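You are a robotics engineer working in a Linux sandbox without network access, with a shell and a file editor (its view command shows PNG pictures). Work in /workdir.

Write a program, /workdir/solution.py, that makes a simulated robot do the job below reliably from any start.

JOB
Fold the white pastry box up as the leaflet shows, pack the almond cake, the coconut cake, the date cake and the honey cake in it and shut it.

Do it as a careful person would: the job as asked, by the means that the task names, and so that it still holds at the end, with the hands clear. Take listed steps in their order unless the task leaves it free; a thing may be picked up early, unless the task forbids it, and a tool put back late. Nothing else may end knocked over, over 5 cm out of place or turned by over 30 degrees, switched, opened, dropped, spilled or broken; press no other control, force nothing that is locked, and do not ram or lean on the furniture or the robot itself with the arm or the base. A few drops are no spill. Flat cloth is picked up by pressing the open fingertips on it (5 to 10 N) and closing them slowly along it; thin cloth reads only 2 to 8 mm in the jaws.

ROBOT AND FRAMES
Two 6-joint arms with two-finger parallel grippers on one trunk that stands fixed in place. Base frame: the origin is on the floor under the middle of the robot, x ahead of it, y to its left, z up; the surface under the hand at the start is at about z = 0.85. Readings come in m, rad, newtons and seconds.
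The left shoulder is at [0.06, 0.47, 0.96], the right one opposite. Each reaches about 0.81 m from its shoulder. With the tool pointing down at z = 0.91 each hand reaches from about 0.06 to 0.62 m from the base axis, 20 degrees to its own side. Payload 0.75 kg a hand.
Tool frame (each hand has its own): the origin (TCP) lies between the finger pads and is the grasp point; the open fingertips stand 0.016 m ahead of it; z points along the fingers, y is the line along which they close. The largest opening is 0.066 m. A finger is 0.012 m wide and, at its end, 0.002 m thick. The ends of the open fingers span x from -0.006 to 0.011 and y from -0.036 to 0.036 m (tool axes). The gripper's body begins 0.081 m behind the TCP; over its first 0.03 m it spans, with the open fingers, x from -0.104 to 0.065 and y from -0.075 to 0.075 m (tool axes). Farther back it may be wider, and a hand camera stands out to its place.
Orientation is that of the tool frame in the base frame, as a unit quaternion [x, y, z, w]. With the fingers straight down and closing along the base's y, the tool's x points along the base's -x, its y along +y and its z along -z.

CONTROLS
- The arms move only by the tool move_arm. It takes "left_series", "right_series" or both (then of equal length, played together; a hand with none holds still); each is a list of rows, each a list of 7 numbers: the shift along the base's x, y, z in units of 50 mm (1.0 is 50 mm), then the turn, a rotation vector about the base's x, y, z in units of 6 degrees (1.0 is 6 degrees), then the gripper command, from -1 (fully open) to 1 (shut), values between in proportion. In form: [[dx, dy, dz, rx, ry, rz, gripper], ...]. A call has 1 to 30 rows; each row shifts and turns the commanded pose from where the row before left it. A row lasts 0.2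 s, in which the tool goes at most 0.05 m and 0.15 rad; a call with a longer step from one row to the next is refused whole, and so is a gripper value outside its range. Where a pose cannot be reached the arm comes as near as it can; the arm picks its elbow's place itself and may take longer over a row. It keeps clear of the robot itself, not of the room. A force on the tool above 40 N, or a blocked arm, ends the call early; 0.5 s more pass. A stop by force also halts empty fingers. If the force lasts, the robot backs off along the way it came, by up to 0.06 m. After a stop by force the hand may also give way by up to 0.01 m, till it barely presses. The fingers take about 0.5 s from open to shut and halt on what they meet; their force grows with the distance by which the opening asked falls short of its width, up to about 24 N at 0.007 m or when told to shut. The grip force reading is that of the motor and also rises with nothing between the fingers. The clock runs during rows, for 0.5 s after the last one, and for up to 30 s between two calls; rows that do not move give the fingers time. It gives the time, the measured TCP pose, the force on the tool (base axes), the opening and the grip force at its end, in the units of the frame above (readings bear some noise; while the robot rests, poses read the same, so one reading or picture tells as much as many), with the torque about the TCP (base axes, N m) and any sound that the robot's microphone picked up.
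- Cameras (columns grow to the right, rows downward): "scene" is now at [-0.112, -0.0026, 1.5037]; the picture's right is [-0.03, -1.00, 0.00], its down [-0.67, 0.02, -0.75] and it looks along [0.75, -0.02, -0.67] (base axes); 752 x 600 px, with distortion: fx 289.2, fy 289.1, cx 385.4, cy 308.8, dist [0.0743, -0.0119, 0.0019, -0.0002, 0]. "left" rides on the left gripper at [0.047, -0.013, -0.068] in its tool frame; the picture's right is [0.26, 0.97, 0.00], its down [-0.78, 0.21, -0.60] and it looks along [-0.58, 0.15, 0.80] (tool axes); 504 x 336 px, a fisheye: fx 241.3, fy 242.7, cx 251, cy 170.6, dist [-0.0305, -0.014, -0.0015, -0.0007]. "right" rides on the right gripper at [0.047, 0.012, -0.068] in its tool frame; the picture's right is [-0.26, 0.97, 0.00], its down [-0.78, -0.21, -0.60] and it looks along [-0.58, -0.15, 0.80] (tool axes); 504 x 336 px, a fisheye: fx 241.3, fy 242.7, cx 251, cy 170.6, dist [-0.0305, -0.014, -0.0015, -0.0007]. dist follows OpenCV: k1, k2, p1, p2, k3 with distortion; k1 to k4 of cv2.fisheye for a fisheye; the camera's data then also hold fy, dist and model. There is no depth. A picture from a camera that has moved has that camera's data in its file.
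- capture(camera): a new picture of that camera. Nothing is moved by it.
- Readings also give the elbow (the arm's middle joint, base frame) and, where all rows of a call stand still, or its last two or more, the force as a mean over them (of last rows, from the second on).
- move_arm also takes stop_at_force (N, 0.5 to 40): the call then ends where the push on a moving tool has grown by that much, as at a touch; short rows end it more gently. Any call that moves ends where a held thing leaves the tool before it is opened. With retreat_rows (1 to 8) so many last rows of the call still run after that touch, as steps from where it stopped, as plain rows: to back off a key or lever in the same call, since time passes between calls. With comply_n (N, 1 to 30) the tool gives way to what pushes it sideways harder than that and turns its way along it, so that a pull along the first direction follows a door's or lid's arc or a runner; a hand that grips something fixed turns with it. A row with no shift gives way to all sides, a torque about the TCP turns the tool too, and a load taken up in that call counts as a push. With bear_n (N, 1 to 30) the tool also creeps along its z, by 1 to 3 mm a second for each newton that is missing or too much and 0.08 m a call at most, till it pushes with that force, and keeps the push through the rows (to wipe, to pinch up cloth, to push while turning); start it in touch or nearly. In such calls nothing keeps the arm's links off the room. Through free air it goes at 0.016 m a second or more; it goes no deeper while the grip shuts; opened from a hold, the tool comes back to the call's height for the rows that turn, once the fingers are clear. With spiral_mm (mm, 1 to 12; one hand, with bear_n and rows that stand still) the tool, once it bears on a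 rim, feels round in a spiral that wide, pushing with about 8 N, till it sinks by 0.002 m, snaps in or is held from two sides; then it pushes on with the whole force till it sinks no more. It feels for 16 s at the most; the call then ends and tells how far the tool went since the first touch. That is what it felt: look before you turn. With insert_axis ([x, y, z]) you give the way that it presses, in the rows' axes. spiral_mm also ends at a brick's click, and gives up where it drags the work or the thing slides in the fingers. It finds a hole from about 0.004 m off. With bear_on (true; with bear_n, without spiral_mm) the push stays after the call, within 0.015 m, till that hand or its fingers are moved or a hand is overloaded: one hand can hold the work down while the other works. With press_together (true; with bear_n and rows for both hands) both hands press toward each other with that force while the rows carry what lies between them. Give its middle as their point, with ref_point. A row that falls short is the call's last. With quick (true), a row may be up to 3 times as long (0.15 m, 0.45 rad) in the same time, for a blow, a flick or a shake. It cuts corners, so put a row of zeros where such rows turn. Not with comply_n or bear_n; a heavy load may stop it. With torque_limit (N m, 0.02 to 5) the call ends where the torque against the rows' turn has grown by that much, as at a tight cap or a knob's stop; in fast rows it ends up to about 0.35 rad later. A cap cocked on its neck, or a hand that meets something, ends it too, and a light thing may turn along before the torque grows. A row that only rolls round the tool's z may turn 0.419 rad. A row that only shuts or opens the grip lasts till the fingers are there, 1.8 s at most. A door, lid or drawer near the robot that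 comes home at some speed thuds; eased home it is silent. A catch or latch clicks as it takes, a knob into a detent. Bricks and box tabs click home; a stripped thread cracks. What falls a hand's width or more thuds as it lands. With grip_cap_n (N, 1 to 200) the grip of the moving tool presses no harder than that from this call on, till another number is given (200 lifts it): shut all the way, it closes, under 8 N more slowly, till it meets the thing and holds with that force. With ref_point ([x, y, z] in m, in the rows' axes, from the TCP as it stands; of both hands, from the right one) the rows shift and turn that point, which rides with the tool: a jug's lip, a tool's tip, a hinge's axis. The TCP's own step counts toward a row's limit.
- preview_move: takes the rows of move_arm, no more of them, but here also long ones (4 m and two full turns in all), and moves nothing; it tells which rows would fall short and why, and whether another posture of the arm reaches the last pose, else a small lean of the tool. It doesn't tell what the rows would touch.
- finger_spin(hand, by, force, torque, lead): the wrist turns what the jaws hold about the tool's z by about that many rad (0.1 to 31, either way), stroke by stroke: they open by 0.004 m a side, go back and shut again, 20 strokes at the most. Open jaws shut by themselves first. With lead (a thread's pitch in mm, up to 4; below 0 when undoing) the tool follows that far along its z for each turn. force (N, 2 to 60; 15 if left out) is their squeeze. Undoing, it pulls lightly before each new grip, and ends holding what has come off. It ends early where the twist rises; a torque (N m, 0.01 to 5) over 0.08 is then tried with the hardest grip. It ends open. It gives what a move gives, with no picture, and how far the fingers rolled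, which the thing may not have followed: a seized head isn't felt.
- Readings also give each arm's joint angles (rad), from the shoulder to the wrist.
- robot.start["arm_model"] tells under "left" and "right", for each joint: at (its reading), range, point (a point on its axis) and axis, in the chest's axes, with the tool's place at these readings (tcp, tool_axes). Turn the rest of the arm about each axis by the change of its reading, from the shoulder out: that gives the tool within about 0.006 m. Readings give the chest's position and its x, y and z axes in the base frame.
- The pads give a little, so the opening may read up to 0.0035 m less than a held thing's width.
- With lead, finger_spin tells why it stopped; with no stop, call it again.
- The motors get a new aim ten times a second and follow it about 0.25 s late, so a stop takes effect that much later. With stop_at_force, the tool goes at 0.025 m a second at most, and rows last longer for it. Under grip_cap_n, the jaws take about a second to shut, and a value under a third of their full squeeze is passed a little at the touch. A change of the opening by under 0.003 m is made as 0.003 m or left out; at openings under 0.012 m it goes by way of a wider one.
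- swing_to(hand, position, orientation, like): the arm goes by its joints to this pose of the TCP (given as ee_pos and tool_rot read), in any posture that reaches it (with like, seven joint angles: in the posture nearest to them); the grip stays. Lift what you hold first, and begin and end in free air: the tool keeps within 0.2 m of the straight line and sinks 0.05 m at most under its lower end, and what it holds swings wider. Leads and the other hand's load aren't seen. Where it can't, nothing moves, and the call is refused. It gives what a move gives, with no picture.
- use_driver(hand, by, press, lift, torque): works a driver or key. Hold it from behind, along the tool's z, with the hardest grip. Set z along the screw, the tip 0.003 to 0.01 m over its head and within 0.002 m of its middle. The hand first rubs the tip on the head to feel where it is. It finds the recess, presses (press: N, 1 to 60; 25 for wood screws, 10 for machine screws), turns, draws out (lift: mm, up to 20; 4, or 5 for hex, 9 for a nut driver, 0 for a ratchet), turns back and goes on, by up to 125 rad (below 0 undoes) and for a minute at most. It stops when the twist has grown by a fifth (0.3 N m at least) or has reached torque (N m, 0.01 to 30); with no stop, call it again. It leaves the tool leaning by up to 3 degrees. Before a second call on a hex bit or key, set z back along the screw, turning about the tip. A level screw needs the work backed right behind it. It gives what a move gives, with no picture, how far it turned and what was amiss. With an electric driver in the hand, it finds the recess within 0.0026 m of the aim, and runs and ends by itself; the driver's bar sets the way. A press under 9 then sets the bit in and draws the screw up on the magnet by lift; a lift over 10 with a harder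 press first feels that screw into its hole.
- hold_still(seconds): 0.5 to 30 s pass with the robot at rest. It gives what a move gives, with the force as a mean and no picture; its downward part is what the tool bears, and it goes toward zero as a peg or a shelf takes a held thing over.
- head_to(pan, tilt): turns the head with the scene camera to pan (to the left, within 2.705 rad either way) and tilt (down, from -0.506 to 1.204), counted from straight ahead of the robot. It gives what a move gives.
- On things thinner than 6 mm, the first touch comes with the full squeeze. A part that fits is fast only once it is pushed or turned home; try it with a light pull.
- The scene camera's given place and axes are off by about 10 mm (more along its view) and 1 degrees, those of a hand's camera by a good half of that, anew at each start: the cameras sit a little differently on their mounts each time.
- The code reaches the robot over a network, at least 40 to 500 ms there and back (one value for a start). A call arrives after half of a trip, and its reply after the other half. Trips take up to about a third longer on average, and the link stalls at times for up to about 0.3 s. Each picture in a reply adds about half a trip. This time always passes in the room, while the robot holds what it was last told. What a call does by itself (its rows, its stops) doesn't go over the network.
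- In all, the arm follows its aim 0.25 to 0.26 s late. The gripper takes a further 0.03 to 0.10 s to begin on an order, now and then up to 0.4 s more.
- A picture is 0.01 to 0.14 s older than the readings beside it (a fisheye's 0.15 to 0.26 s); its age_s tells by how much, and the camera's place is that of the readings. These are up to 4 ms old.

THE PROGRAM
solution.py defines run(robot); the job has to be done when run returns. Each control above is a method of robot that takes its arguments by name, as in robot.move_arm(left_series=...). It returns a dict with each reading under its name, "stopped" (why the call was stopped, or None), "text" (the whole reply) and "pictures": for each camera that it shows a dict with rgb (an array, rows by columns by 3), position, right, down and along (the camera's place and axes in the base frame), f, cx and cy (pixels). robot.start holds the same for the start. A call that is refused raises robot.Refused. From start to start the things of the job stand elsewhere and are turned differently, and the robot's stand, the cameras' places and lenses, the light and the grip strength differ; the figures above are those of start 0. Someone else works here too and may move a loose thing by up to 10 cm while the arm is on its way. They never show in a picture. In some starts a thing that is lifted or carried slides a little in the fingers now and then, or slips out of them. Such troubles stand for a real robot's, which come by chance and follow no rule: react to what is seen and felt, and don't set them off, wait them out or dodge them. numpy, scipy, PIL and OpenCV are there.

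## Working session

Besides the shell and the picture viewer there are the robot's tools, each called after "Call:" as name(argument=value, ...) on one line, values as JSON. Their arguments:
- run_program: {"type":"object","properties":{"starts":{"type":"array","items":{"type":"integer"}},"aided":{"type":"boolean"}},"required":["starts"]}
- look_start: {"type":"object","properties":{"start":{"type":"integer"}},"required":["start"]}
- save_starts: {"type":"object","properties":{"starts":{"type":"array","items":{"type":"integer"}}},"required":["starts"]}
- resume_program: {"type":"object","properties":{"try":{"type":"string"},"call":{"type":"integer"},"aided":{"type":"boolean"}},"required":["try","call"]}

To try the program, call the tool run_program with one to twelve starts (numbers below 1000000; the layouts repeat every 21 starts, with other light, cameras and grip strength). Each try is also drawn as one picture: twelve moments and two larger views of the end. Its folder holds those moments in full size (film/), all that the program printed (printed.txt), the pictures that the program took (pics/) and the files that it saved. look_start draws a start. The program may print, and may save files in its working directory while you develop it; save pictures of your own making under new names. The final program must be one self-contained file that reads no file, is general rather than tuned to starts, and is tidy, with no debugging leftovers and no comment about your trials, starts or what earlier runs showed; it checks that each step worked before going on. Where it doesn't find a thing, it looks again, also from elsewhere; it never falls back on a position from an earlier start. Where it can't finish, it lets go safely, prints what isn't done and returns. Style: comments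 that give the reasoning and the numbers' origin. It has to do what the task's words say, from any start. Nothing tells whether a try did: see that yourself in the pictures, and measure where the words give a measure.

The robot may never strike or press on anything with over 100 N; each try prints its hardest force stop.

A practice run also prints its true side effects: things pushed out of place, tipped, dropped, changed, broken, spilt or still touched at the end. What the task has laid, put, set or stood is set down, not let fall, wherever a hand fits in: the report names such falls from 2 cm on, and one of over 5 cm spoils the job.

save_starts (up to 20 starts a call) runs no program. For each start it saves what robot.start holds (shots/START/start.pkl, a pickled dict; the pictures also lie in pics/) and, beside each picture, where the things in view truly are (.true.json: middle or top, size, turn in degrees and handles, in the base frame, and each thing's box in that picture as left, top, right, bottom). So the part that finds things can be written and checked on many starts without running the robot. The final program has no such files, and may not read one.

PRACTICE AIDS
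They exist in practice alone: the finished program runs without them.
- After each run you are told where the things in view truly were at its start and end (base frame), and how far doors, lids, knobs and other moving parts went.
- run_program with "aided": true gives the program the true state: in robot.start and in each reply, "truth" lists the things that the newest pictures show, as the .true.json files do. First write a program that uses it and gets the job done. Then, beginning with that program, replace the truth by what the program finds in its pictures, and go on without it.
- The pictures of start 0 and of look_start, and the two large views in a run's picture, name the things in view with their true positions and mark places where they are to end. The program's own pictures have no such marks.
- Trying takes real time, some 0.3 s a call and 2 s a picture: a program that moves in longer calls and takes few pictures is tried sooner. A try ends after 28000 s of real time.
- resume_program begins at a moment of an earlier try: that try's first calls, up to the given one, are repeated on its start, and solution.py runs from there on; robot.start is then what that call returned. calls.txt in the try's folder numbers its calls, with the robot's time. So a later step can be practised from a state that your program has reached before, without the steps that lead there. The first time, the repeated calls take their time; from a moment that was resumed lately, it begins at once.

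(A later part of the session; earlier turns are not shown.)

```bash
cd /workdir; ls dev; wc -l dev/p*.py dev/xh.py dev/x9.py dev/dbg.py dev/clear.py dev/fake.py; cat dev/p1_geom.py dev/p2_box.py
```

```text
cam.py
clear.py
dbg.py
errfit.py
fake.py
fr.py
fr2.py
fr3.py
fr4.py
leaf.py
lib.py
mk.sh
p1_geom.py
p2_box.py
p3_belief.py
p4_motion.py
pics.py
rect.py
rect2.py
t1.py
t2.py
t3.py
t4.py
t5.py
t6.py
t7.py
t8.py
t9.py
tips.py
x1.py
x2.py
x3.py
x4.py
x5.py
x6.py
x7.py
x8.py
x9.py
xh.py
  171 dev/p1_geom.py
  245 dev/p2_box.py
  151 dev/p3_belief.py
  158 dev/p4_motion.py
   17 dev/pics.py
  104 dev/xh.py
  121 dev/x9.py
   74 dev/dbg.py
   23 dev/clear.py
   57 dev/fake.py
 1121 total
import numpy as np
import cv2
from scipy.ndimage import gaussian_filter1d, map_coordinates
from scipy.spatial.transform import Rotation

DEG = np.pi / 180
X, Y, Z = np.eye(3)
HANDS = ("left", "right")
TABLE = 0.85


# ---------------------------------------------------------------- rigid motions

def unit(v):
    v = np.asarray(v, float)
    return v / np.linalg.norm(v, axis=-1, keepdims=True)


def turn(rotvec):
    return cv2.Rodrigues(np.asarray(rotvec, float))[0]


def rotvec(R):
    return Rotation.from_matrix(R).as_rotvec()


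def pose(R=np.eye(3), p=(0, 0, 0)):
    T = np.eye(4)
    T[:3, :3], T[:3, 3] = R, p
    return T


def inverse(T):
    return pose(T[:3, :3].T, -T[:3, :3].T @ T[:3, 3])


def apply(T, points):
    return np.asarray(points, float) @ T[:3, :3].T + T[:3, 3]


def about(point, axis, angle):
    R = turn(np.asarray(axis, float) * angle)
    return pose(R, point - R @ point)


def nudge(six):
    return pose(turn(six[3:6]), six[:3])


def blend(A, B, t):
    R = turn(t * rotvec(B[:3, :3] @ A[:3, :3].T)) @ A[:3, :3]
    return pose(R, (1 - t) * A[:3, 3] + t * B[:3, 3])


def wrap(a):
    return (a + np.pi) % (2 * np.pi) - np.pi


# ---------------------------------------------------------------- the arm's joints

# Measured over free moves, to 1 mm at the tool: each joint's lag from friction, and its sag for
# the level reach of upper arm (per m), forearm (per m) and hand (per unit of its axis).
FRICTION = np.array([0.33, 0.49, 0.47, 0.16, 0.12, 0.29]) * DEG
SAG = np.array([[0, 0, 0], [2.7, 2.1, 0.26], [0, 1.8, 0], [0, 0, 0.53], [0, 0, 0.42], [0, 0, 0]]) * DEG
STIFFNESS = np.array([80, 400, 350, 80, 80, 15.0])    # N m per rad, roughly


class Chain:
    """The six joints of one arm, from robot.start["arm_model"] (its third entry is a dummy)."""

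    def __init__(self, model, chest):
        real = [0, 1, 3, 4, 5, 6]
        self.at = np.array(model["at"])[real]
        self.range = np.array(model["range"])[real]
        self.point = np.array(model["point"])[real] + chest
        self.axis = unit(np.array(model["axis"])[real])
        axes = Rotation.from_matrix(np.array(model["tool_axes"]).T).as_matrix()
        self.tool = pose(axes, np.array(model["tcp"]) + chest)
        self.zero = self.links(np.zeros(6))

    def links(self, q):
        """The tool's pose, and a point on each joint's axis and that axis."""
        T, points, axes = np.eye(4), [], []
        for point, axis, angle in zip(self.point, self.axis, q - self.at):
            points.append(apply(T, point))
            axes.append(T[:3, :3] @ axis)
            T = T @ about(point, axis, angle)
        return T @ self.tool, np.array(points), np.array(axes)

    def forward(self, q):
        """The tool's pose, and its shift and turn for each joint's radian."""
        T, points, axes = self.links(q)
        return T, np.vstack([np.cross(axes, T[:3, 3] - points).T, axes.T])

    def sag(self, q):
        """By how much each joint hangs behind its command under the arm's weight."""
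        T, points, axes = self.links(q)
        levers = np.array([points[2] - points[1], points[4] - points[2], T[:3, 2]])
        return (SAG * np.cross(axes[:, None], levers)[..., 2]).sum(1)

    def solve(self, T, q):
        """Joint angles near q for the pose T, and the distance that is left (m)."""
        for _ in range(40):
            now, J = self.forward(q)
            miss = np.r_[T[:3, 3] - now[:3, 3], 0.2 * rotvec(T[:3, :3] @ now[:3, :3].T)]
            if np.linalg.norm(miss) < 2e-5:
                break
            J[3:] *= 0.2
            step = np.linalg.solve(J.T @ J + 1e-5 * np.eye(6), J.T @ miss)
            q = np.clip(q + step * min(1, 0.4 / np.abs(step).max()), *self.range.T)
        return q, np.linalg.norm(miss)

    def postures(self, T):
        """The joint angles for a pose with the wrist bent down and up; none beyond the arm's reach."""
        rest, points, axes = self.zero
        side, shoulder = axes[0, 2], points[1]
        R = T[:3, :3] @ rest[:3, :3].T
        x, y, z = T[:3, 3] - R @ (rest[:3, 3] - points[4]) - shoulder
        upper, fore = points[2] - shoulder, points[4] - points[2]
        a, b, c = np.linalg.norm(upper), np.linalg.norm(fore), np.linalg.norm([x, y, z])
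        if not 0.1 < c < a + b:
            return []
        rise = np.arctan2(np.hypot(x, y), z)
        lean = rise - np.arccos((a * a + c * c - b * b) / (2 * a * c)) - np.arctan2(upper[0], upper[2])
        pitch = rise + np.arccos((b * b + c * c - a * a) / (2 * b * c)) - np.arctan2(fore[0], fore[2])
        heading = np.arctan2(y, x)
        W = turn(-pitch * Y) @ turn(-heading * Z) @ R
        return [np.array([side * heading, lean, pitch - lean, side * np.arctan2(s * W[1, 2], s * W[0, 2]),
                          s * np.arccos(np.clip(W[2, 2], -1, 1)), side * np.arctan2(s * W[2, 1], -s * W[2, 0])])
                for s in (1, -1)]


# ---------------------------------------------------------------- cameras

def given_pose(pic):
    R = Rotation.from_matrix(np.array([pic["right"], pic["down"], pic["along"]]).T).as_matrix()
    return pose(R, pic["position"])


def project(pic, camera, points):
    """Pixels of base-frame points, for a camera that stands at the pose `camera`."""
    x, y, z = apply(inverse(camera), np.atleast_2d(points)).T
    k = pic["dist"]
    if pic["model"] == "fisheye":
        r = np.hypot(x, y) + 1e-12
        a = np.minimum(np.arctan2(r, z), 1.6)
        scale = a * (1 + k[0] * a**2 + k[1] * a**4 + k[2] * a**6 + k[3] * a**8) / r
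        x, y = x * scale, y * scale
    else:
        x, y = x / np.maximum(z, 1e-3), y / np.maximum(z, 1e-3)
        r2 = x * x + y * y
        capped = np.minimum(r2, 4.0)
        scale = 1 + k[0] * capped + k[1] * capped**2 + k[4] * capped**3
        x, y = (x * scale + 2 * k[2] * x * y + k[3] * (r2 + 2 * x * x),
                y * scale + k[2] * (r2 + 2 * y * y) + 2 * k[3] * x * y)
    return np.c_[pic["f"] * x + pic["cx"], pic["fy"] * y + pic["cy"]]


def rays(pic, camera, pixels):
    K = np.array([[pic["f"], 0, pic["cx"]], [0, pic["fy"], pic["cy"]], [0, 0, 1.0]])
    undo = cv2.fisheye.undistortPoints if pic["model"] == "fisheye" else cv2.undistortPoints
    flat = undo(np.asarray(pixels, float).reshape(-1, 1, 2), K, np.array(pic["dist"], float))[:, 0]
    return unit(np.c_[flat, np.ones(len(flat))] @ camera[:3, :3].T)


def plan_view(pic, camera, frame, us, vs, image=None):
    """The picture as it lies on the x-y plane of `frame`: columns at us, rows at vs."""
    u, v = np.meshgrid(us, vs)
    px = project(pic, camera, apply(frame, np.c_[u.ravel(), v.ravel(), np.zeros(u.size)]))
    px = px.astype(np.float32).reshape(u.shape + (2,))
    return cv2.remap(pic["rgb"] if image is None else image, px[..., 0], px[..., 1], cv2.INTER_LINEAR)


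# ---------------------------------------------------------------- the box
# Box frame: origin on the table under the middle of the floor panel, u to the right,
# v toward the lid, w up. All sizes were measured on the flat blank.

CARD = 0.0028                      # thickness; the creases lie in the middle of it
HALF_U, HALF_V = 0.0865, 0.0765    # floor panel, middle to crease
WALL = 0.0455                      # crease to rim
EAR_V = 0.0731                     # the ears' creases
LID_U, LID_V, TUCK_V = 0.0826, 0.1222, 0.265
ROLL_V = (-0.1214, -0.1283)        # the two creases of the front wall's top


def mirrored(half):
    return half + [(-u, v) for u, v in half[::-1]]


def build_panels():
    """name: (parent, a point on the crease, the axis that folds it up, convex outline)."""
    rim = HALF_U + WALL
    panels = {
        "floor": (None, (0, 0), X, mirrored([(HALF_U, -HALF_V), (HALF_U, HALF_V)])),
        "front": ("floor", (0, -HALF_V), -X, mirrored([(HALF_U, ROLL_V[0]), (HALF_U, -HALF_V)])),
        "top": ("front", (0, ROLL_V[0]), -X, mirrored([(0.0835, ROLL_V[1]), (0.0835, ROLL_V[0])])),
        "inner": ("top", (0, ROLL_V[1]), -X, mirrored([(0.0815, -0.172), (0.0835, ROLL_V[1])])),
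        "back": ("floor", (0, HALF_V), X, mirrored([(HALF_U, HALF_V), (HALF_U, LID_V)])),
        "lid": ("back", (0, LID_V), X, mirrored([(LID_U, LID_V), (LID_U, TUCK_V)])),
        "tuck": ("lid", (0, TUCK_V), X, mirrored([(0.0765, TUCK_V), (0.0655, 0.302)])),
    }
    halves = {
        "side": ("floor", (HALF_U, 0), -Y,
                 [(HALF_U, -EAR_V), (rim, -EAR_V), (rim, EAR_V), (HALF_U, EAR_V)]),
        "front ear": ("side", (0.11, -EAR_V), -X,
                      [(0.0895, -0.1324), (0.12, -0.1324), (0.1304, -0.112), (0.1304, -EAR_V),
                       (0.0895, -EAR_V)]),
        "back ear": ("side", (0.11, EAR_V), X,
                     [(0.0895, EAR_V), (0.1304, EAR_V), (0.1304, 0.105), (0.12, 0.1256),
                      (0.0895, 0.1256)]),
        "wing": ("lid", (LID_U, 0.19), -Y,
                 [(LID_U, 0.128), (0.093, 0.132), (0.103, 0.141), (0.112, 0.154), (0.12, 0.17),
                  (0.12, 0.244), (LID_U, 0.2575)]),
    }
    for which, s in (("left", -1), ("right", 1)):
        for name, (parent, (u, v), axis, outline) in halves.items():
            parent = f"{which} side" if parent == "side" else parent
            panels[f"{which} {name}"] = (parent, (s * u, v), axis * (1, s, 1),
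                                         [(s * a, b) for a, b in outline[::s]])
    return panels


PANELS = build_panels()
NAMES = list(PANELS)
FLAPS = NAMES[1:]
OUTLINES = [np.array(PANELS[name][3]) for name in NAMES]
CUT, CREASE = 0, 1


def panel_poses(angles):
    """For each panel, the map from its place in the flat blank (w = 0 mid-card) to the box frame."""
    poses = {"floor": pose(p=(0, 0, CARD / 2))}
    for name, angle in zip(FLAPS, angles):
        parent, point, axis, _ = PANELS[name]
        poses[name] = poses[parent] @ about(np.r_[point, 0.0], axis, angle)
    return poses


def depth_inside(outline, points):
    """How far flat points lie inside a counter-clockwise convex outline."""
    along = unit(np.roll(outline, -1, 0) - outline)
    inward = np.c_[-along[:, 1], along[:, 0]]
    return (points @ inward.T - (outline * inward).sum(1)).min(-1)


def build_marks(step=0.005):
    """Points on the cut edges and creases: panel, kind, place, and the way out of the panel."""
    marks = []
    for k, name in enumerate(NAMES):
        lines = list(zip(OUTLINES[k], np.roll(OUTLINES[k], -1, 0)))
        if name == "floor":    # the two slots for the tabs, drawn clockwise as they are holes
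            for u0, u1 in ((0.029, 0.066), (-0.066, -0.029)):
                slot = np.array([(u0, -0.0725), (u0, -0.068), (u1, -0.068), (u1, -0.0725)])
                lines += zip(slot, np.roll(slot, -1, 0))
        for a, b in lines:
            n = max(1, int(np.linalg.norm(b - a) / step))
            out = unit([b[1] - a[1], a[0] - b[0]])
            for point in a + np.outer((np.arange(n) + 0.5) / n, b - a):
                if name == "inner" and out[1] < -0.9 and 0.031 < abs(point[0]) < 0.064:
                    point = point + 0.003 * out    # the tabs
                beyond = [NAMES[j] for j, o in enumerate(OUTLINES)
                          if j != k and depth_inside(o, point + 0.001 * out) > 0]
                if not beyond:
                    marks.append((k, CUT, *point, *out))
                elif beyond[0] == PANELS[name][0]:
                    marks.append((k, CREASE, *point, *out))
    marks = np.array(marks)
    zero = np.zeros(len(marks))
    return marks[:, 0].astype(int), marks[:, 1].astype(int), np.c_[marks[:, 2:4], zero], np.c_[marks[:, 4:6], zero]


MARK_PANEL, MARK_KIND, MARK_PLACE, MARK_OUT = build_marks()


def lineage(name):
    return [] if name == "floor" else [name] + lineage(PANELS[name][0])


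CARRIES = np.array([[flap in lineage(name) for flap in FLAPS] for name in NAMES])


def hidden(poses, eye, points, own):
    """Which box-frame points have another panel between them and the eye."""
    covered = np.zeros(len(points), bool)
    for k, name in enumerate(NAMES):
        back = inverse(poses[name])
        e, p = apply(back, eye), apply(back, points)
        crossing = (e[2] * p[:, 2] < 0) & (np.abs(p[:, 2]) > 0.4 * CARD) & (own != k)
        if crossing.any():
            t = e[2] / (e[2] - p[crossing, 2])
            through = e[:2] + t[:, None] * (p[crossing, :2] - e[:2])
            covered[crossing] |= depth_inside(OUTLINES[k], through) > -0.001
    return covered


class Photo:
    """One picture, with what is needed to look for the box's edges in it."""

    def __init__(self, pic):
        self.pic = pic
        self.grey = pic["rgb"].astype(np.float32).mean(2)
        # The robot is black and a fisheye's corners are too: no card is to be found there.
        dark = cv2.GaussianBlur(self.grey, (0, 0), 1.2) < 0.36 * np.percentile(self.grey, 92)
        dark = cv2.morphologyEx(dark.astype(np.uint8), cv2.MORPH_OPEN, np.ones((5, 5), np.uint8))
        dark[[0, -1]] = dark[:, [0, -1]] = 1
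        self.blind = cv2.dilate(dark, np.ones((7, 7), np.uint8)).astype(np.float32)

    def sample(self, image, px):
        px = px.astype(np.float32)
        return cv2.remap(image, px[..., 0], px[..., 1], cv2.INTER_LINEAR, borderMode=cv2.BORDER_REPLICATE)

    def marks(self, camera, angles):
        """The marks in sight of a camera (box frame): indices, pixels, normals, and the pixels'
        motion along the normals for a small move of the box and for each flap's angle."""
        poses = panel_poses(angles)
        T = np.array([poses[name] for name in NAMES])[MARK_PANEL]
        eye, face = camera[:3, 3], T[:, :3, 2]
        points = np.einsum("nij,nj->ni", T[:, :3, :3], MARK_PLACE) + T[:, :3, 3]
        out = np.einsum("nij,nj->ni", T[:, :3, :3], MARK_OUT)
        facing = (unit(eye - points) * face).sum(1)
        points = points + np.sign(facing)[:, None] * face * CARD / 2
        px = project(self.pic, camera, points)
        keep = (self.sample(self.blind, px[None])[0] < 0.5) & (np.abs(facing) > 0.12)
        keep &= (points - eye) @ camera[:3, 2] > 0.01
        keep[keep] = ~hidden(poses, eye, points[keep], MARK_PANEL[keep])
        index = np.flatnonzero(keep)
        points, px, out, face = points[index], px[index], out[index], face[index]
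        slope = np.stack([project(self.pic, camera, points + 1e-4 * e) - px for e in (X, Y, Z)], -1) / 1e-4
        along = unit(np.einsum("nij,nj->ni", slope, np.cross(face, out)))
        normal = np.c_[-along[:, 1], along[:, 0]]
        normal *= np.sign(np.einsum("ni,nij,nj->n", normal, slope, out))[:, None]
        g = np.einsum("ni,nij->nj", normal, slope)
        J = [g, np.cross(points, g)]
        for j, name in enumerate(FLAPS):
            parent, point, axis, _ = PANELS[name]
            swing = np.cross(poses[parent][:3, :3] @ axis, points - apply(poses[parent], np.r_[point, 0]))
            J.append(((swing * g).sum(1) * CARRIES[MARK_PANEL[index], j])[:, None])
        return index, px, normal, np.hstack(J)

    def candidates(self, index, px, normal, angles, reach):
        """For each mark the four best edges of its kind along its normal: offsets and merits."""
        s = np.arange(-reach - 3, reach + 3.01, 0.5)
        line = px[:, None] + s[:, None] * normal[:, None]
        along = np.c_[normal[:, 1], -normal[:, 0]][:, None]
        profile = np.mean([self.sample(self.grey, line + k * along) for k in (-2, -1, 0, 1, 2)], 0)
        fall = -gaussian_filter1d(profile, 1.8, order=1, mode="nearest") * 5
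        furrow = gaussian_filter1d(profile, 3.6, order=2, mode="nearest") * 45
        bent = np.abs(np.r_[0, angles][MARK_PANEL[index]]) > 15 * DEG
        crease = (MARK_KIND[index] == CREASE)[:, None]
        # A cut edge mostly falls from white card to a darker ground; a flat crease is a
        # dark furrow, a bent one a step either way.
        merit = np.where(crease, np.where(bent[:, None], 0.5 * np.abs(fall), furrow),
                         np.maximum(fall, -0.25 * fall))
        offset, strength = peaks(merit * (self.sample(self.blind, line) < 0.5), s)
        return offset, strength**2 / (strength**2 + 25)

    def fit(self, camera, angles, prior, rng):
        """Match the model to the picture. `prior` is the covariance of (box move, flap angles).
        Gives that change, the information about it, and the share of marks that found an edge."""
        root = np.linalg.cholesky(prior + 1e-12 * np.eye(len(prior)))
        z, spread = np.zeros(len(prior)), 1.0
        for stage in range(5):
            y = root @ z
            index, px, normal, J = self.marks(inverse(nudge(y)) @ camera, angles + y[6:])
            if len(index) < 25:
                return None
            A = J @ root
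            sigma = np.percentile(np.linalg.norm(A, axis=1), 85) * spread
            reach = int(np.clip(3 * sigma, 4, 45))
            offset, merit = self.candidates(index, px, normal, angles + y[6:], reach)
            step = np.zeros(len(z))
            if reach > 4:
                step = search(A, offset, merit, z, spread, sigma, reach, rng)
            for width in (2.0, 1.5, 1.0, 1.0):
                miss = offset - (A @ step)[:, None]
                match = merit * np.exp(-0.5 * (miss / width) ** 2)
                weight = match / (match.sum(1, keepdims=True) + 0.1)
                # Neighbouring marks err together, so each counts as good to 2 px only.
                w = weight.sum(1) / 2.0**2
                step = step + np.linalg.solve(A.T @ (w[:, None] * A) + np.eye(len(z)),
                                              A.T @ (weight * miss).sum(1) / 2.0**2 - z - step)
            z = z + step
            spread *= 0.35
            if stage and reach <= 4:
                break
        return root @ z, J.T @ (w[:, None] * J), index, match.max(1)


def peaks(profiles, s):
    """Places and heights of the four highest peaks in each row, sampled at the offsets s."""
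    inner = profiles[:, 1:-1]
    heights = np.where((inner > profiles[:, :-2]) & (inner >= profiles[:, 2:]), np.maximum(inner, 0), 0)
    heights[:, :4] = heights[:, -4:] = 0
    best = np.argsort(-heights, axis=1)[:, :4]
    rows = np.arange(len(profiles))[:, None]
    a, b, c = (profiles[rows, best + k] for k in range(3))
    places = s[best + 1] + 0.25 * (a - c) / np.minimum(a - 2 * b + c, -1e-6)
    return np.where(heights[rows, best] > 0, places, 0), heights[rows, best]


def search(A, offset, merit, z, spread, sigma, reach, rng):
    """Cross-entropy search for the step that lays most marks on edges, from blurred to sharp."""
    grid = np.arange(-reach - 1, reach + 1.01, 0.5)
    rows = np.arange(len(A)) * len(grid)
    mean, root = np.zeros(len(z)), spread * np.eye(len(z))
    for width in np.geomspace(max(0.45 * min(sigma, 15), 1.5), 1.3, 6):
        table = (merit[..., None] * np.exp(-0.5 * ((grid - offset[..., None]) / width) ** 2)).max(1)
        table[:, [0, -1]] = 0
        steps = mean + rng.standard_normal((700, len(z))) @ root.T
        steps[0] = mean
        cells = np.clip(np.rint((steps @ A.T - grid[0]) * 2), 0, len(grid) - 1).astype(int)
        score = table.ravel()[cells + rows].sum(1) - 0.7 * ((z + steps) ** 2).sum(1)
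        elite = steps[np.argsort(-score)[:40]]
        mean = elite.mean(0)
        root = np.linalg.cholesky(np.cov(elite.T) + 0.08 * root @ root.T)
    return mean
```

```bash
cd /workdir; cat dev/p3_belief.py dev/p4_motion.py
```

```text
# ---------------------------------------------------------------- what is known, and how well

TIP = np.array([0.004, 0.0, 0.016])    # the middle between the fingertips, in tool axes
JAW = 1.035                            # the fingertips' true gap for each metre of the reading


def finger_marks(opening):
    """Points and directions on the three edges that outline each finger for its hand camera."""
    half = opening / JAW / 2
    edges = [((0.0086, half + 0.0019, 0.016), (0.206, 0.422, -1), np.linspace(0.003, 0.028, 12)),
             ((-0.001, half - 0.0004, 0.016), (-0.355, 0.095, -1), np.linspace(0.003, 0.045, 14)),
             ((0.0086, half - 0.0004, 0.016), (-1, 0, 0), np.linspace(0.0024, 0.0072, 5))]
    marks = [(TIP + JAW * ((np.array(p) + t * np.array(d)) * (1, s, 1) - TIP), unit(d) * (1, s, 1),
              (0.006, s * (half + 0.003), -0.004))
             for s in (1, -1) for p, d, ts in edges for t in ts]
    return map(np.array, zip(*marks))


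def fit_mount(photo, mount, opening, rng):
    """Shift the camera on its hand till the black fingers lie where the picture shows them."""
    points, directions, cores = finger_marks(opening)
    pic, shift, sd = photo.pic, np.zeros(3), 0.006
    for reach, spread in ((45, 1), (20, 0.35), (6, 0.1), (3, 0), (3, 0)):
        camera = pose(p=shift) @ mount
        px = project(pic, camera, points)
        along = unit(project(pic, camera, points + 1e-3 * directions) - px)
        normal = np.c_[-along[:, 1], along[:, 0]]
        normal *= np.sign(((px - project(pic, camera, cores)) * normal).sum(1))[:, None]
        A = np.stack([((project(pic, camera, points - 1e-4 * e) - px) * normal).sum(1) for e in (X, Y, Z)], 1) * sd / 1e-4
        s = np.arange(-reach - 3, reach + 3.01, 0.5)
        profile = photo.sample(photo.grey, px[:, None] + s[:, None] * normal[:, None])
        rise = gaussian_filter1d(profile, 1.8, order=1, mode="nearest") * 5 * (np.roll(profile, 5, 1) < 110)
        offset, strength = peaks(rise, s)
        merit = strength**2 / (strength**2 + 400)
        if spread:
            shift = shift + sd * search(A, offset, merit, shift / sd, spread, 15 * spread, reach, rng)
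        else:
            w = merit[:, 0] / (1 + offset[:, 0] ** 2)
            shift = shift + sd * np.linalg.solve(A.T @ (w[:, None] * A) + np.eye(3), A.T @ (w * offset[:, 0]))
    return pose(p=shift) @ mount, w.mean()


class Belief:
    """A Kalman filter over the robot's errors and the box's state, fed with pictures of the box.

    Each arm has fixed errors of its joints' zeros, a smaller part that changes with the
    posture, and a lean of its camera. The head camera has a fixed error of its own."""

    ZERO = {"left": slice(0, 6), "right": slice(6, 12)}
    WANDER = {"left": slice(12, 18), "right": slice(18, 24)}
    LEAN = {"left": slice(24, 30), "right": slice(30, 36), "scene": slice(36, 42)}
    BOX, ANGLES = slice(42, 45), slice(45, 45 + len(FLAPS))
    WANDER_SD = np.array([0.2, 0.2, 0.25, 0.3, 0.35, 0.3]) * DEG

    def __init__(self, start):
        chest = np.array(start["chest position"])
        self.chain = {h: Chain(start["arm_model"][h], chest) for h in HANDS}
        self.given_mount = {h: inverse(read_pose(start, h)) @ given_pose(start["pictures"][h]) for h in HANDS}
        self.mount = {}
        self.q = {h: self.chain[h].at for h in HANDS}
        self.rng = np.random.default_rng(0)
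        self.x = np.zeros(45 + len(FLAPS))
        zero, lean = np.array([1.5, 1.2, 1.5, 2.5, 2.5, 2.5]) * DEG, [0.0008] * 3 + [0.006] * 3
        sd = np.r_[zero, zero, self.WANDER_SD, self.WANDER_SD, lean, lean, 0.007, 0.007, 0.012, [DEG] * 3,
                   0.02, 0.02, 0.08, np.full(len(FLAPS), 0.2 * DEG)]
        self.P = np.diag(sd**2)

    def read(self, h, tool, near):
        """Take in a hand's pose as the motors read it."""
        q = self.chain[h].solve(tool, near)[0]
        # What changes with the posture is forgotten over about 0.6 rad of travel.
        keep = np.ones(len(self.x))
        keep[self.WANDER[h]] = np.exp(-np.linalg.norm((q - self.q[h]) * (1, 1, 1, 0.6, 0.6, 0.3)) / 0.6)
        self.x *= keep
        self.P *= np.outer(keep, keep)
        self.P[self.WANDER[h], self.WANDER[h]] += np.diag((1 - keep[self.WANDER[h]] ** 2) * self.WANDER_SD**2)
        self.q[h] = q

    def error(self, h, x=None):
        x = self.x if x is None else x
        return x[self.ZERO[h]] + x[self.WANDER[h]]

    def tool(self, h, x=None):
        return self.chain[h].forward(self.q[h] + self.error(h, x))[0]

    def box(self, x=None):
        bx, by, yaw = (self.x if x is None else x)[self.BOX]
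        return pose(turn(yaw * Z), (bx, by, TABLE))

    def angles(self):
        return self.x[self.ANGLES].copy()

    def angle(self, flap):
        return self.x[self.ANGLES][FLAPS.index(flap)]

    def camera(self, name, pic, x=None):
        x = self.x if x is None else x
        if name == "scene":
            return given_pose(pic) @ nudge(x[self.LEAN[name]])
        # The fingers fix the camera but for a turn about their tips.
        return self.tool(name, x) @ pose(p=TIP) @ nudge(x[self.LEAN[name]]) @ pose(p=-TIP) @ self.mount[name]

    def assume(self, where, value, sd):
        """Replace some of the state by a new value that owes nothing to the rest."""
        self.x[where] = value
        self.P[where, :] = self.P[:, where] = 0
        index = np.arange(len(self.x))[where]
        self.P[index, index] = np.square(sd)

    def assume_angle(self, flap, degrees, sd):
        self.assume(self.ANGLES.start + FLAPS.index(flap), degrees * DEG, sd * DEG)

    def doubt_box(self, shift, yaw):
        self.P[self.BOX, self.BOX] += np.diag([shift, shift, yaw * DEG]) ** 2

    def see(self, name, photo, least=0.4):
        """Take in one picture. Gives the share of the marks in sight that met an edge."""
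        def relative(x):
            return inverse(self.box(x)) @ self.camera(name, photo.pic, x)

        def change(x):
            D = seen_from @ inverse(relative(x))
            return np.r_[D[:3, 3], rotvec(D[:3, :3]), x[self.ANGLES] - self.x[self.ANGLES]]

        seen_from = relative(self.x)
        H = np.zeros((6 + len(FLAPS), len(self.x)))
        H[6:, self.ANGLES] = np.eye(len(FLAPS))
        parts = [self.LEAN[name], self.BOX] + ([] if name == "scene" else [self.ZERO[name], self.WANDER[name]])
        for i in np.r_[tuple(parts)]:
            H[:, i] = change(self.x + 1e-5 * np.eye(len(self.x))[i]) / 1e-5
        S = H @ self.P @ H.T + np.diag(np.r_[[0.0004] * 3, [0.003] * 3, np.zeros(len(FLAPS))] ** 2)
        found = photo.fit(seen_from, self.angles(), S, self.rng)
        if found is None:
            return 0.0
        y, information, index, match = found
        if match.mean() >= least:
            K = self.P @ H.T @ np.linalg.inv(S)
            target = y
            for _ in range(3):
                x = self.x + K @ target
                target = y + H @ (x - self.x) - change(x)
            self.x = x
            self.P = self.P - K @ (S - np.linalg.inv(np.linalg.inv(S) + information)) @ K.T
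            self.P = (self.P + self.P.T) / 2
        return match.mean()


def read_pose(reply, h):
    return pose(Rotation.from_quat(reply[h + "_tool_rot"]).as_matrix(), reply[h + "_ee_pos"])


# ---------------------------------------------------------------- moving the hands

OPEN = 0.066 * JAW


class Trouble(Exception):
    """A step cannot be done or did not work."""


def hand_at(tip, z, y):
    """The tool pose with the fingertips' middle at `tip`, fingers along z, closing along about y."""
    z = unit(z)
    x = unit(np.cross(y, z))
    R = np.array([x, np.cross(z, x), z]).T
    return pose(R, np.asarray(tip, float) - R @ TIP)


def difference(A, B):
    """The shift and turn that lead from pose B to pose A."""
    return np.r_[A[:3, 3] - B[:3, 3], rotvec(A[:3, :3] @ B[:3, :3].T)]


class Step:
    """One row: a true pose of the tool, the jaws' opening, and the force to press with there."""

    def __init__(self, T, gap=None, push=(0, 0, 0)):
        self.T, self.gap, self.push = T, gap, np.array(push, float)


class Arm:
    """Turns true poses into rows, with a lead that makes up for sag and friction."""

    def __init__(self, h, belief):
        self.h, self.belief, self.chain = h, belief, belief.chain[h]
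        self.gap, self.way = OPEN, np.zeros(6)
        self.rebase(0.002)
        q = belief.q[h]
        self.sent = self.chain.forward(q + self.chain.sag(q))[0]

    def rebase(self, doubt):
        """After a stop the robot commands about the pose that it measures."""
        self.sent = self.chain.forward(self.belief.q[self.h])[0]
        self.doubt, self.last = doubt, None

    def joints(self, poses):
        """True joint angles along the poses, followed on from the present posture."""
        q, out = self.belief.q[self.h] + self.belief.error(self.h), []
        for T in poses:
            q, left = self.chain.solve(T, q)
            if left > 0.002:
                raise Trouble(f"the {self.h} hand does not reach {np.round(T[:3, 3], 3)}")
            out.append(q)
        return out

    def line(self, goals, stride, swing):
        """Steps on straight lines through the goals, one for each row."""
        steps, last = [], self.last or Step(self.belief.tool(self.h), self.gap)
        for goal in goals:
            goal = goal if isinstance(goal, Step) else Step(goal)
            goal = Step(goal.T, last.gap if goal.gap is None else goal.gap, goal.push)
            d = difference(goal.T, last.T)
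            n = max(1, int(np.ceil(max(np.linalg.norm(d[:3]) / stride, np.linalg.norm(d[3:]) / swing) - 1e-6)))
            steps += [Step(blend(last.T, goal.T, t), goal.gap, last.push + t * (goal.push - last.push))
                      for t in np.arange(1, n + 1) / n]
            last = goal
        return steps

    def rows(self, steps):
        rows, error = [], self.belief.error(self.h)
        reached = self.belief.q[self.h] if self.last is None else self.wanted
        for step, q in zip(steps, self.joints([step.T for step in steps])):
            q = q - error
            q = q + self.chain.forward(q)[1][:3].T @ step.push / STIFFNESS
            self.way = np.clip(self.way + (q - reached) / (0.1 * DEG), -1, 1)
            reached = q
            goal = self.chain.forward(q + self.chain.sag(q) + FRICTION * self.way)[0]
            d = difference(goal, self.sent)
            n = int(max(np.linalg.norm(d[:3]) / 0.049, np.linalg.norm(d[3:]) / 0.147)) + 1
            rows += [np.r_[d[:3] / 0.05 / n, d[3:] / (6 * DEG) / n, 1 - 2 * step.gap / OPEN].tolist()] * n
            self.sent = goal
        self.last, self.wanted, self.gap = steps[-1], reached, steps[-1].gap
        return rows

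    def learn(self):
        """In free air, what the hand misses by beyond its scatter of 1 mm is an error in `sent`."""
        miss = difference(self.chain.forward(self.belief.q[self.h])[0], self.chain.forward(self.wanted)[0])
        variance = self.doubt**2 + 0.0004**2
        gain = variance / (variance + 0.001**2)
        self.sent = pose(turn(gain * miss[3:]) @ self.sent[:3, :3], self.sent[:3, 3] + gain * miss[:3])
        self.doubt = np.sqrt((1 - gain) * variance)
        return miss


class Hands:
    """Moves the hands to true poses (as the belief has them) and takes the pictures."""

    def __init__(self, robot):
        self.robot = robot
        self.belief = Belief(robot.start)
        self.note(robot.start)
        self.settled = True
        self.arm = {h: Arm(h, self.belief) for h in HANDS}

    def note(self, reply):
        self.reply = reply
        for h in HANDS:
            self.belief.read(h, read_pose(reply, h), np.array(reply[h + "_joint angles"])[[0, 1, 3, 4, 5, 6]])
        return reply

    def tool(self, h):
        return self.belief.tool(h)

    def tip(self, h):
        return apply(self.tool(h), TIP)

    def aim(self, h):
        return self.tool(h) if self.arm[h].last is None else self.arm[h].last.T

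    def force(self, h):
        return np.array(self.reply.get(h + "_mean force", self.reply[h + "_ft_force"]))

    def opening(self, h):
        return self.reply[h + "_opening"] * JAW

    def photo(self, name):
        if not self.settled:    # a picture is up to 0.26 s old, and the arm follows 0.25 s late
            self.note(self.robot.hold_still(seconds=0.5))
            self.settled = True
        pic = self.robot.capture(camera=name)["pictures"][name]
        if name in HANDS:    # the hand may have crept since its last reading
            self.belief.read(name, given_pose(pic) @ inverse(self.belief.given_mount[name]), self.belief.q[name])
        return Photo(pic)

    def move(self, goals, stride=0.038, swing=0.12, rest=0, free=True, **options):
        """Go through the goals ({hand: poses or steps}). Gives the reason of a stop, or None."""
        steps = {h: self.arm[h].line(goals[h], stride, swing) for h in goals}
        for h in steps:
            self.arm[h].joints([step.T for step in steps[h]])
        series = {h: self.arm[h].rows(steps[h]) for h in steps}
        n = max(map(len, series.values())) + rest
        for h in series:
            series[h] += [[0.0] * 6 + series[h][-1][6:]] * (n - len(series[h]))
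        for i in range(0, n, 30):
            reply = self.note(self.robot.move_arm(**{h + "_series": series[h][i:i + 30] for h in series}, **options))
            if reply["stopped"]:
                break
        self.missed, self.settled = {}, rest >= 2
        for h in series:
            if reply["stopped"] or "bear_n" in options:
                self.arm[h].rebase(0.01)
            elif free and not steps[h][-1].push.any():
                self.missed[h] = self.arm[h].learn()
        return reply["stopped"]

    def go(self, h, *goals, **options):
        return self.move({h: goals}, **options)
```

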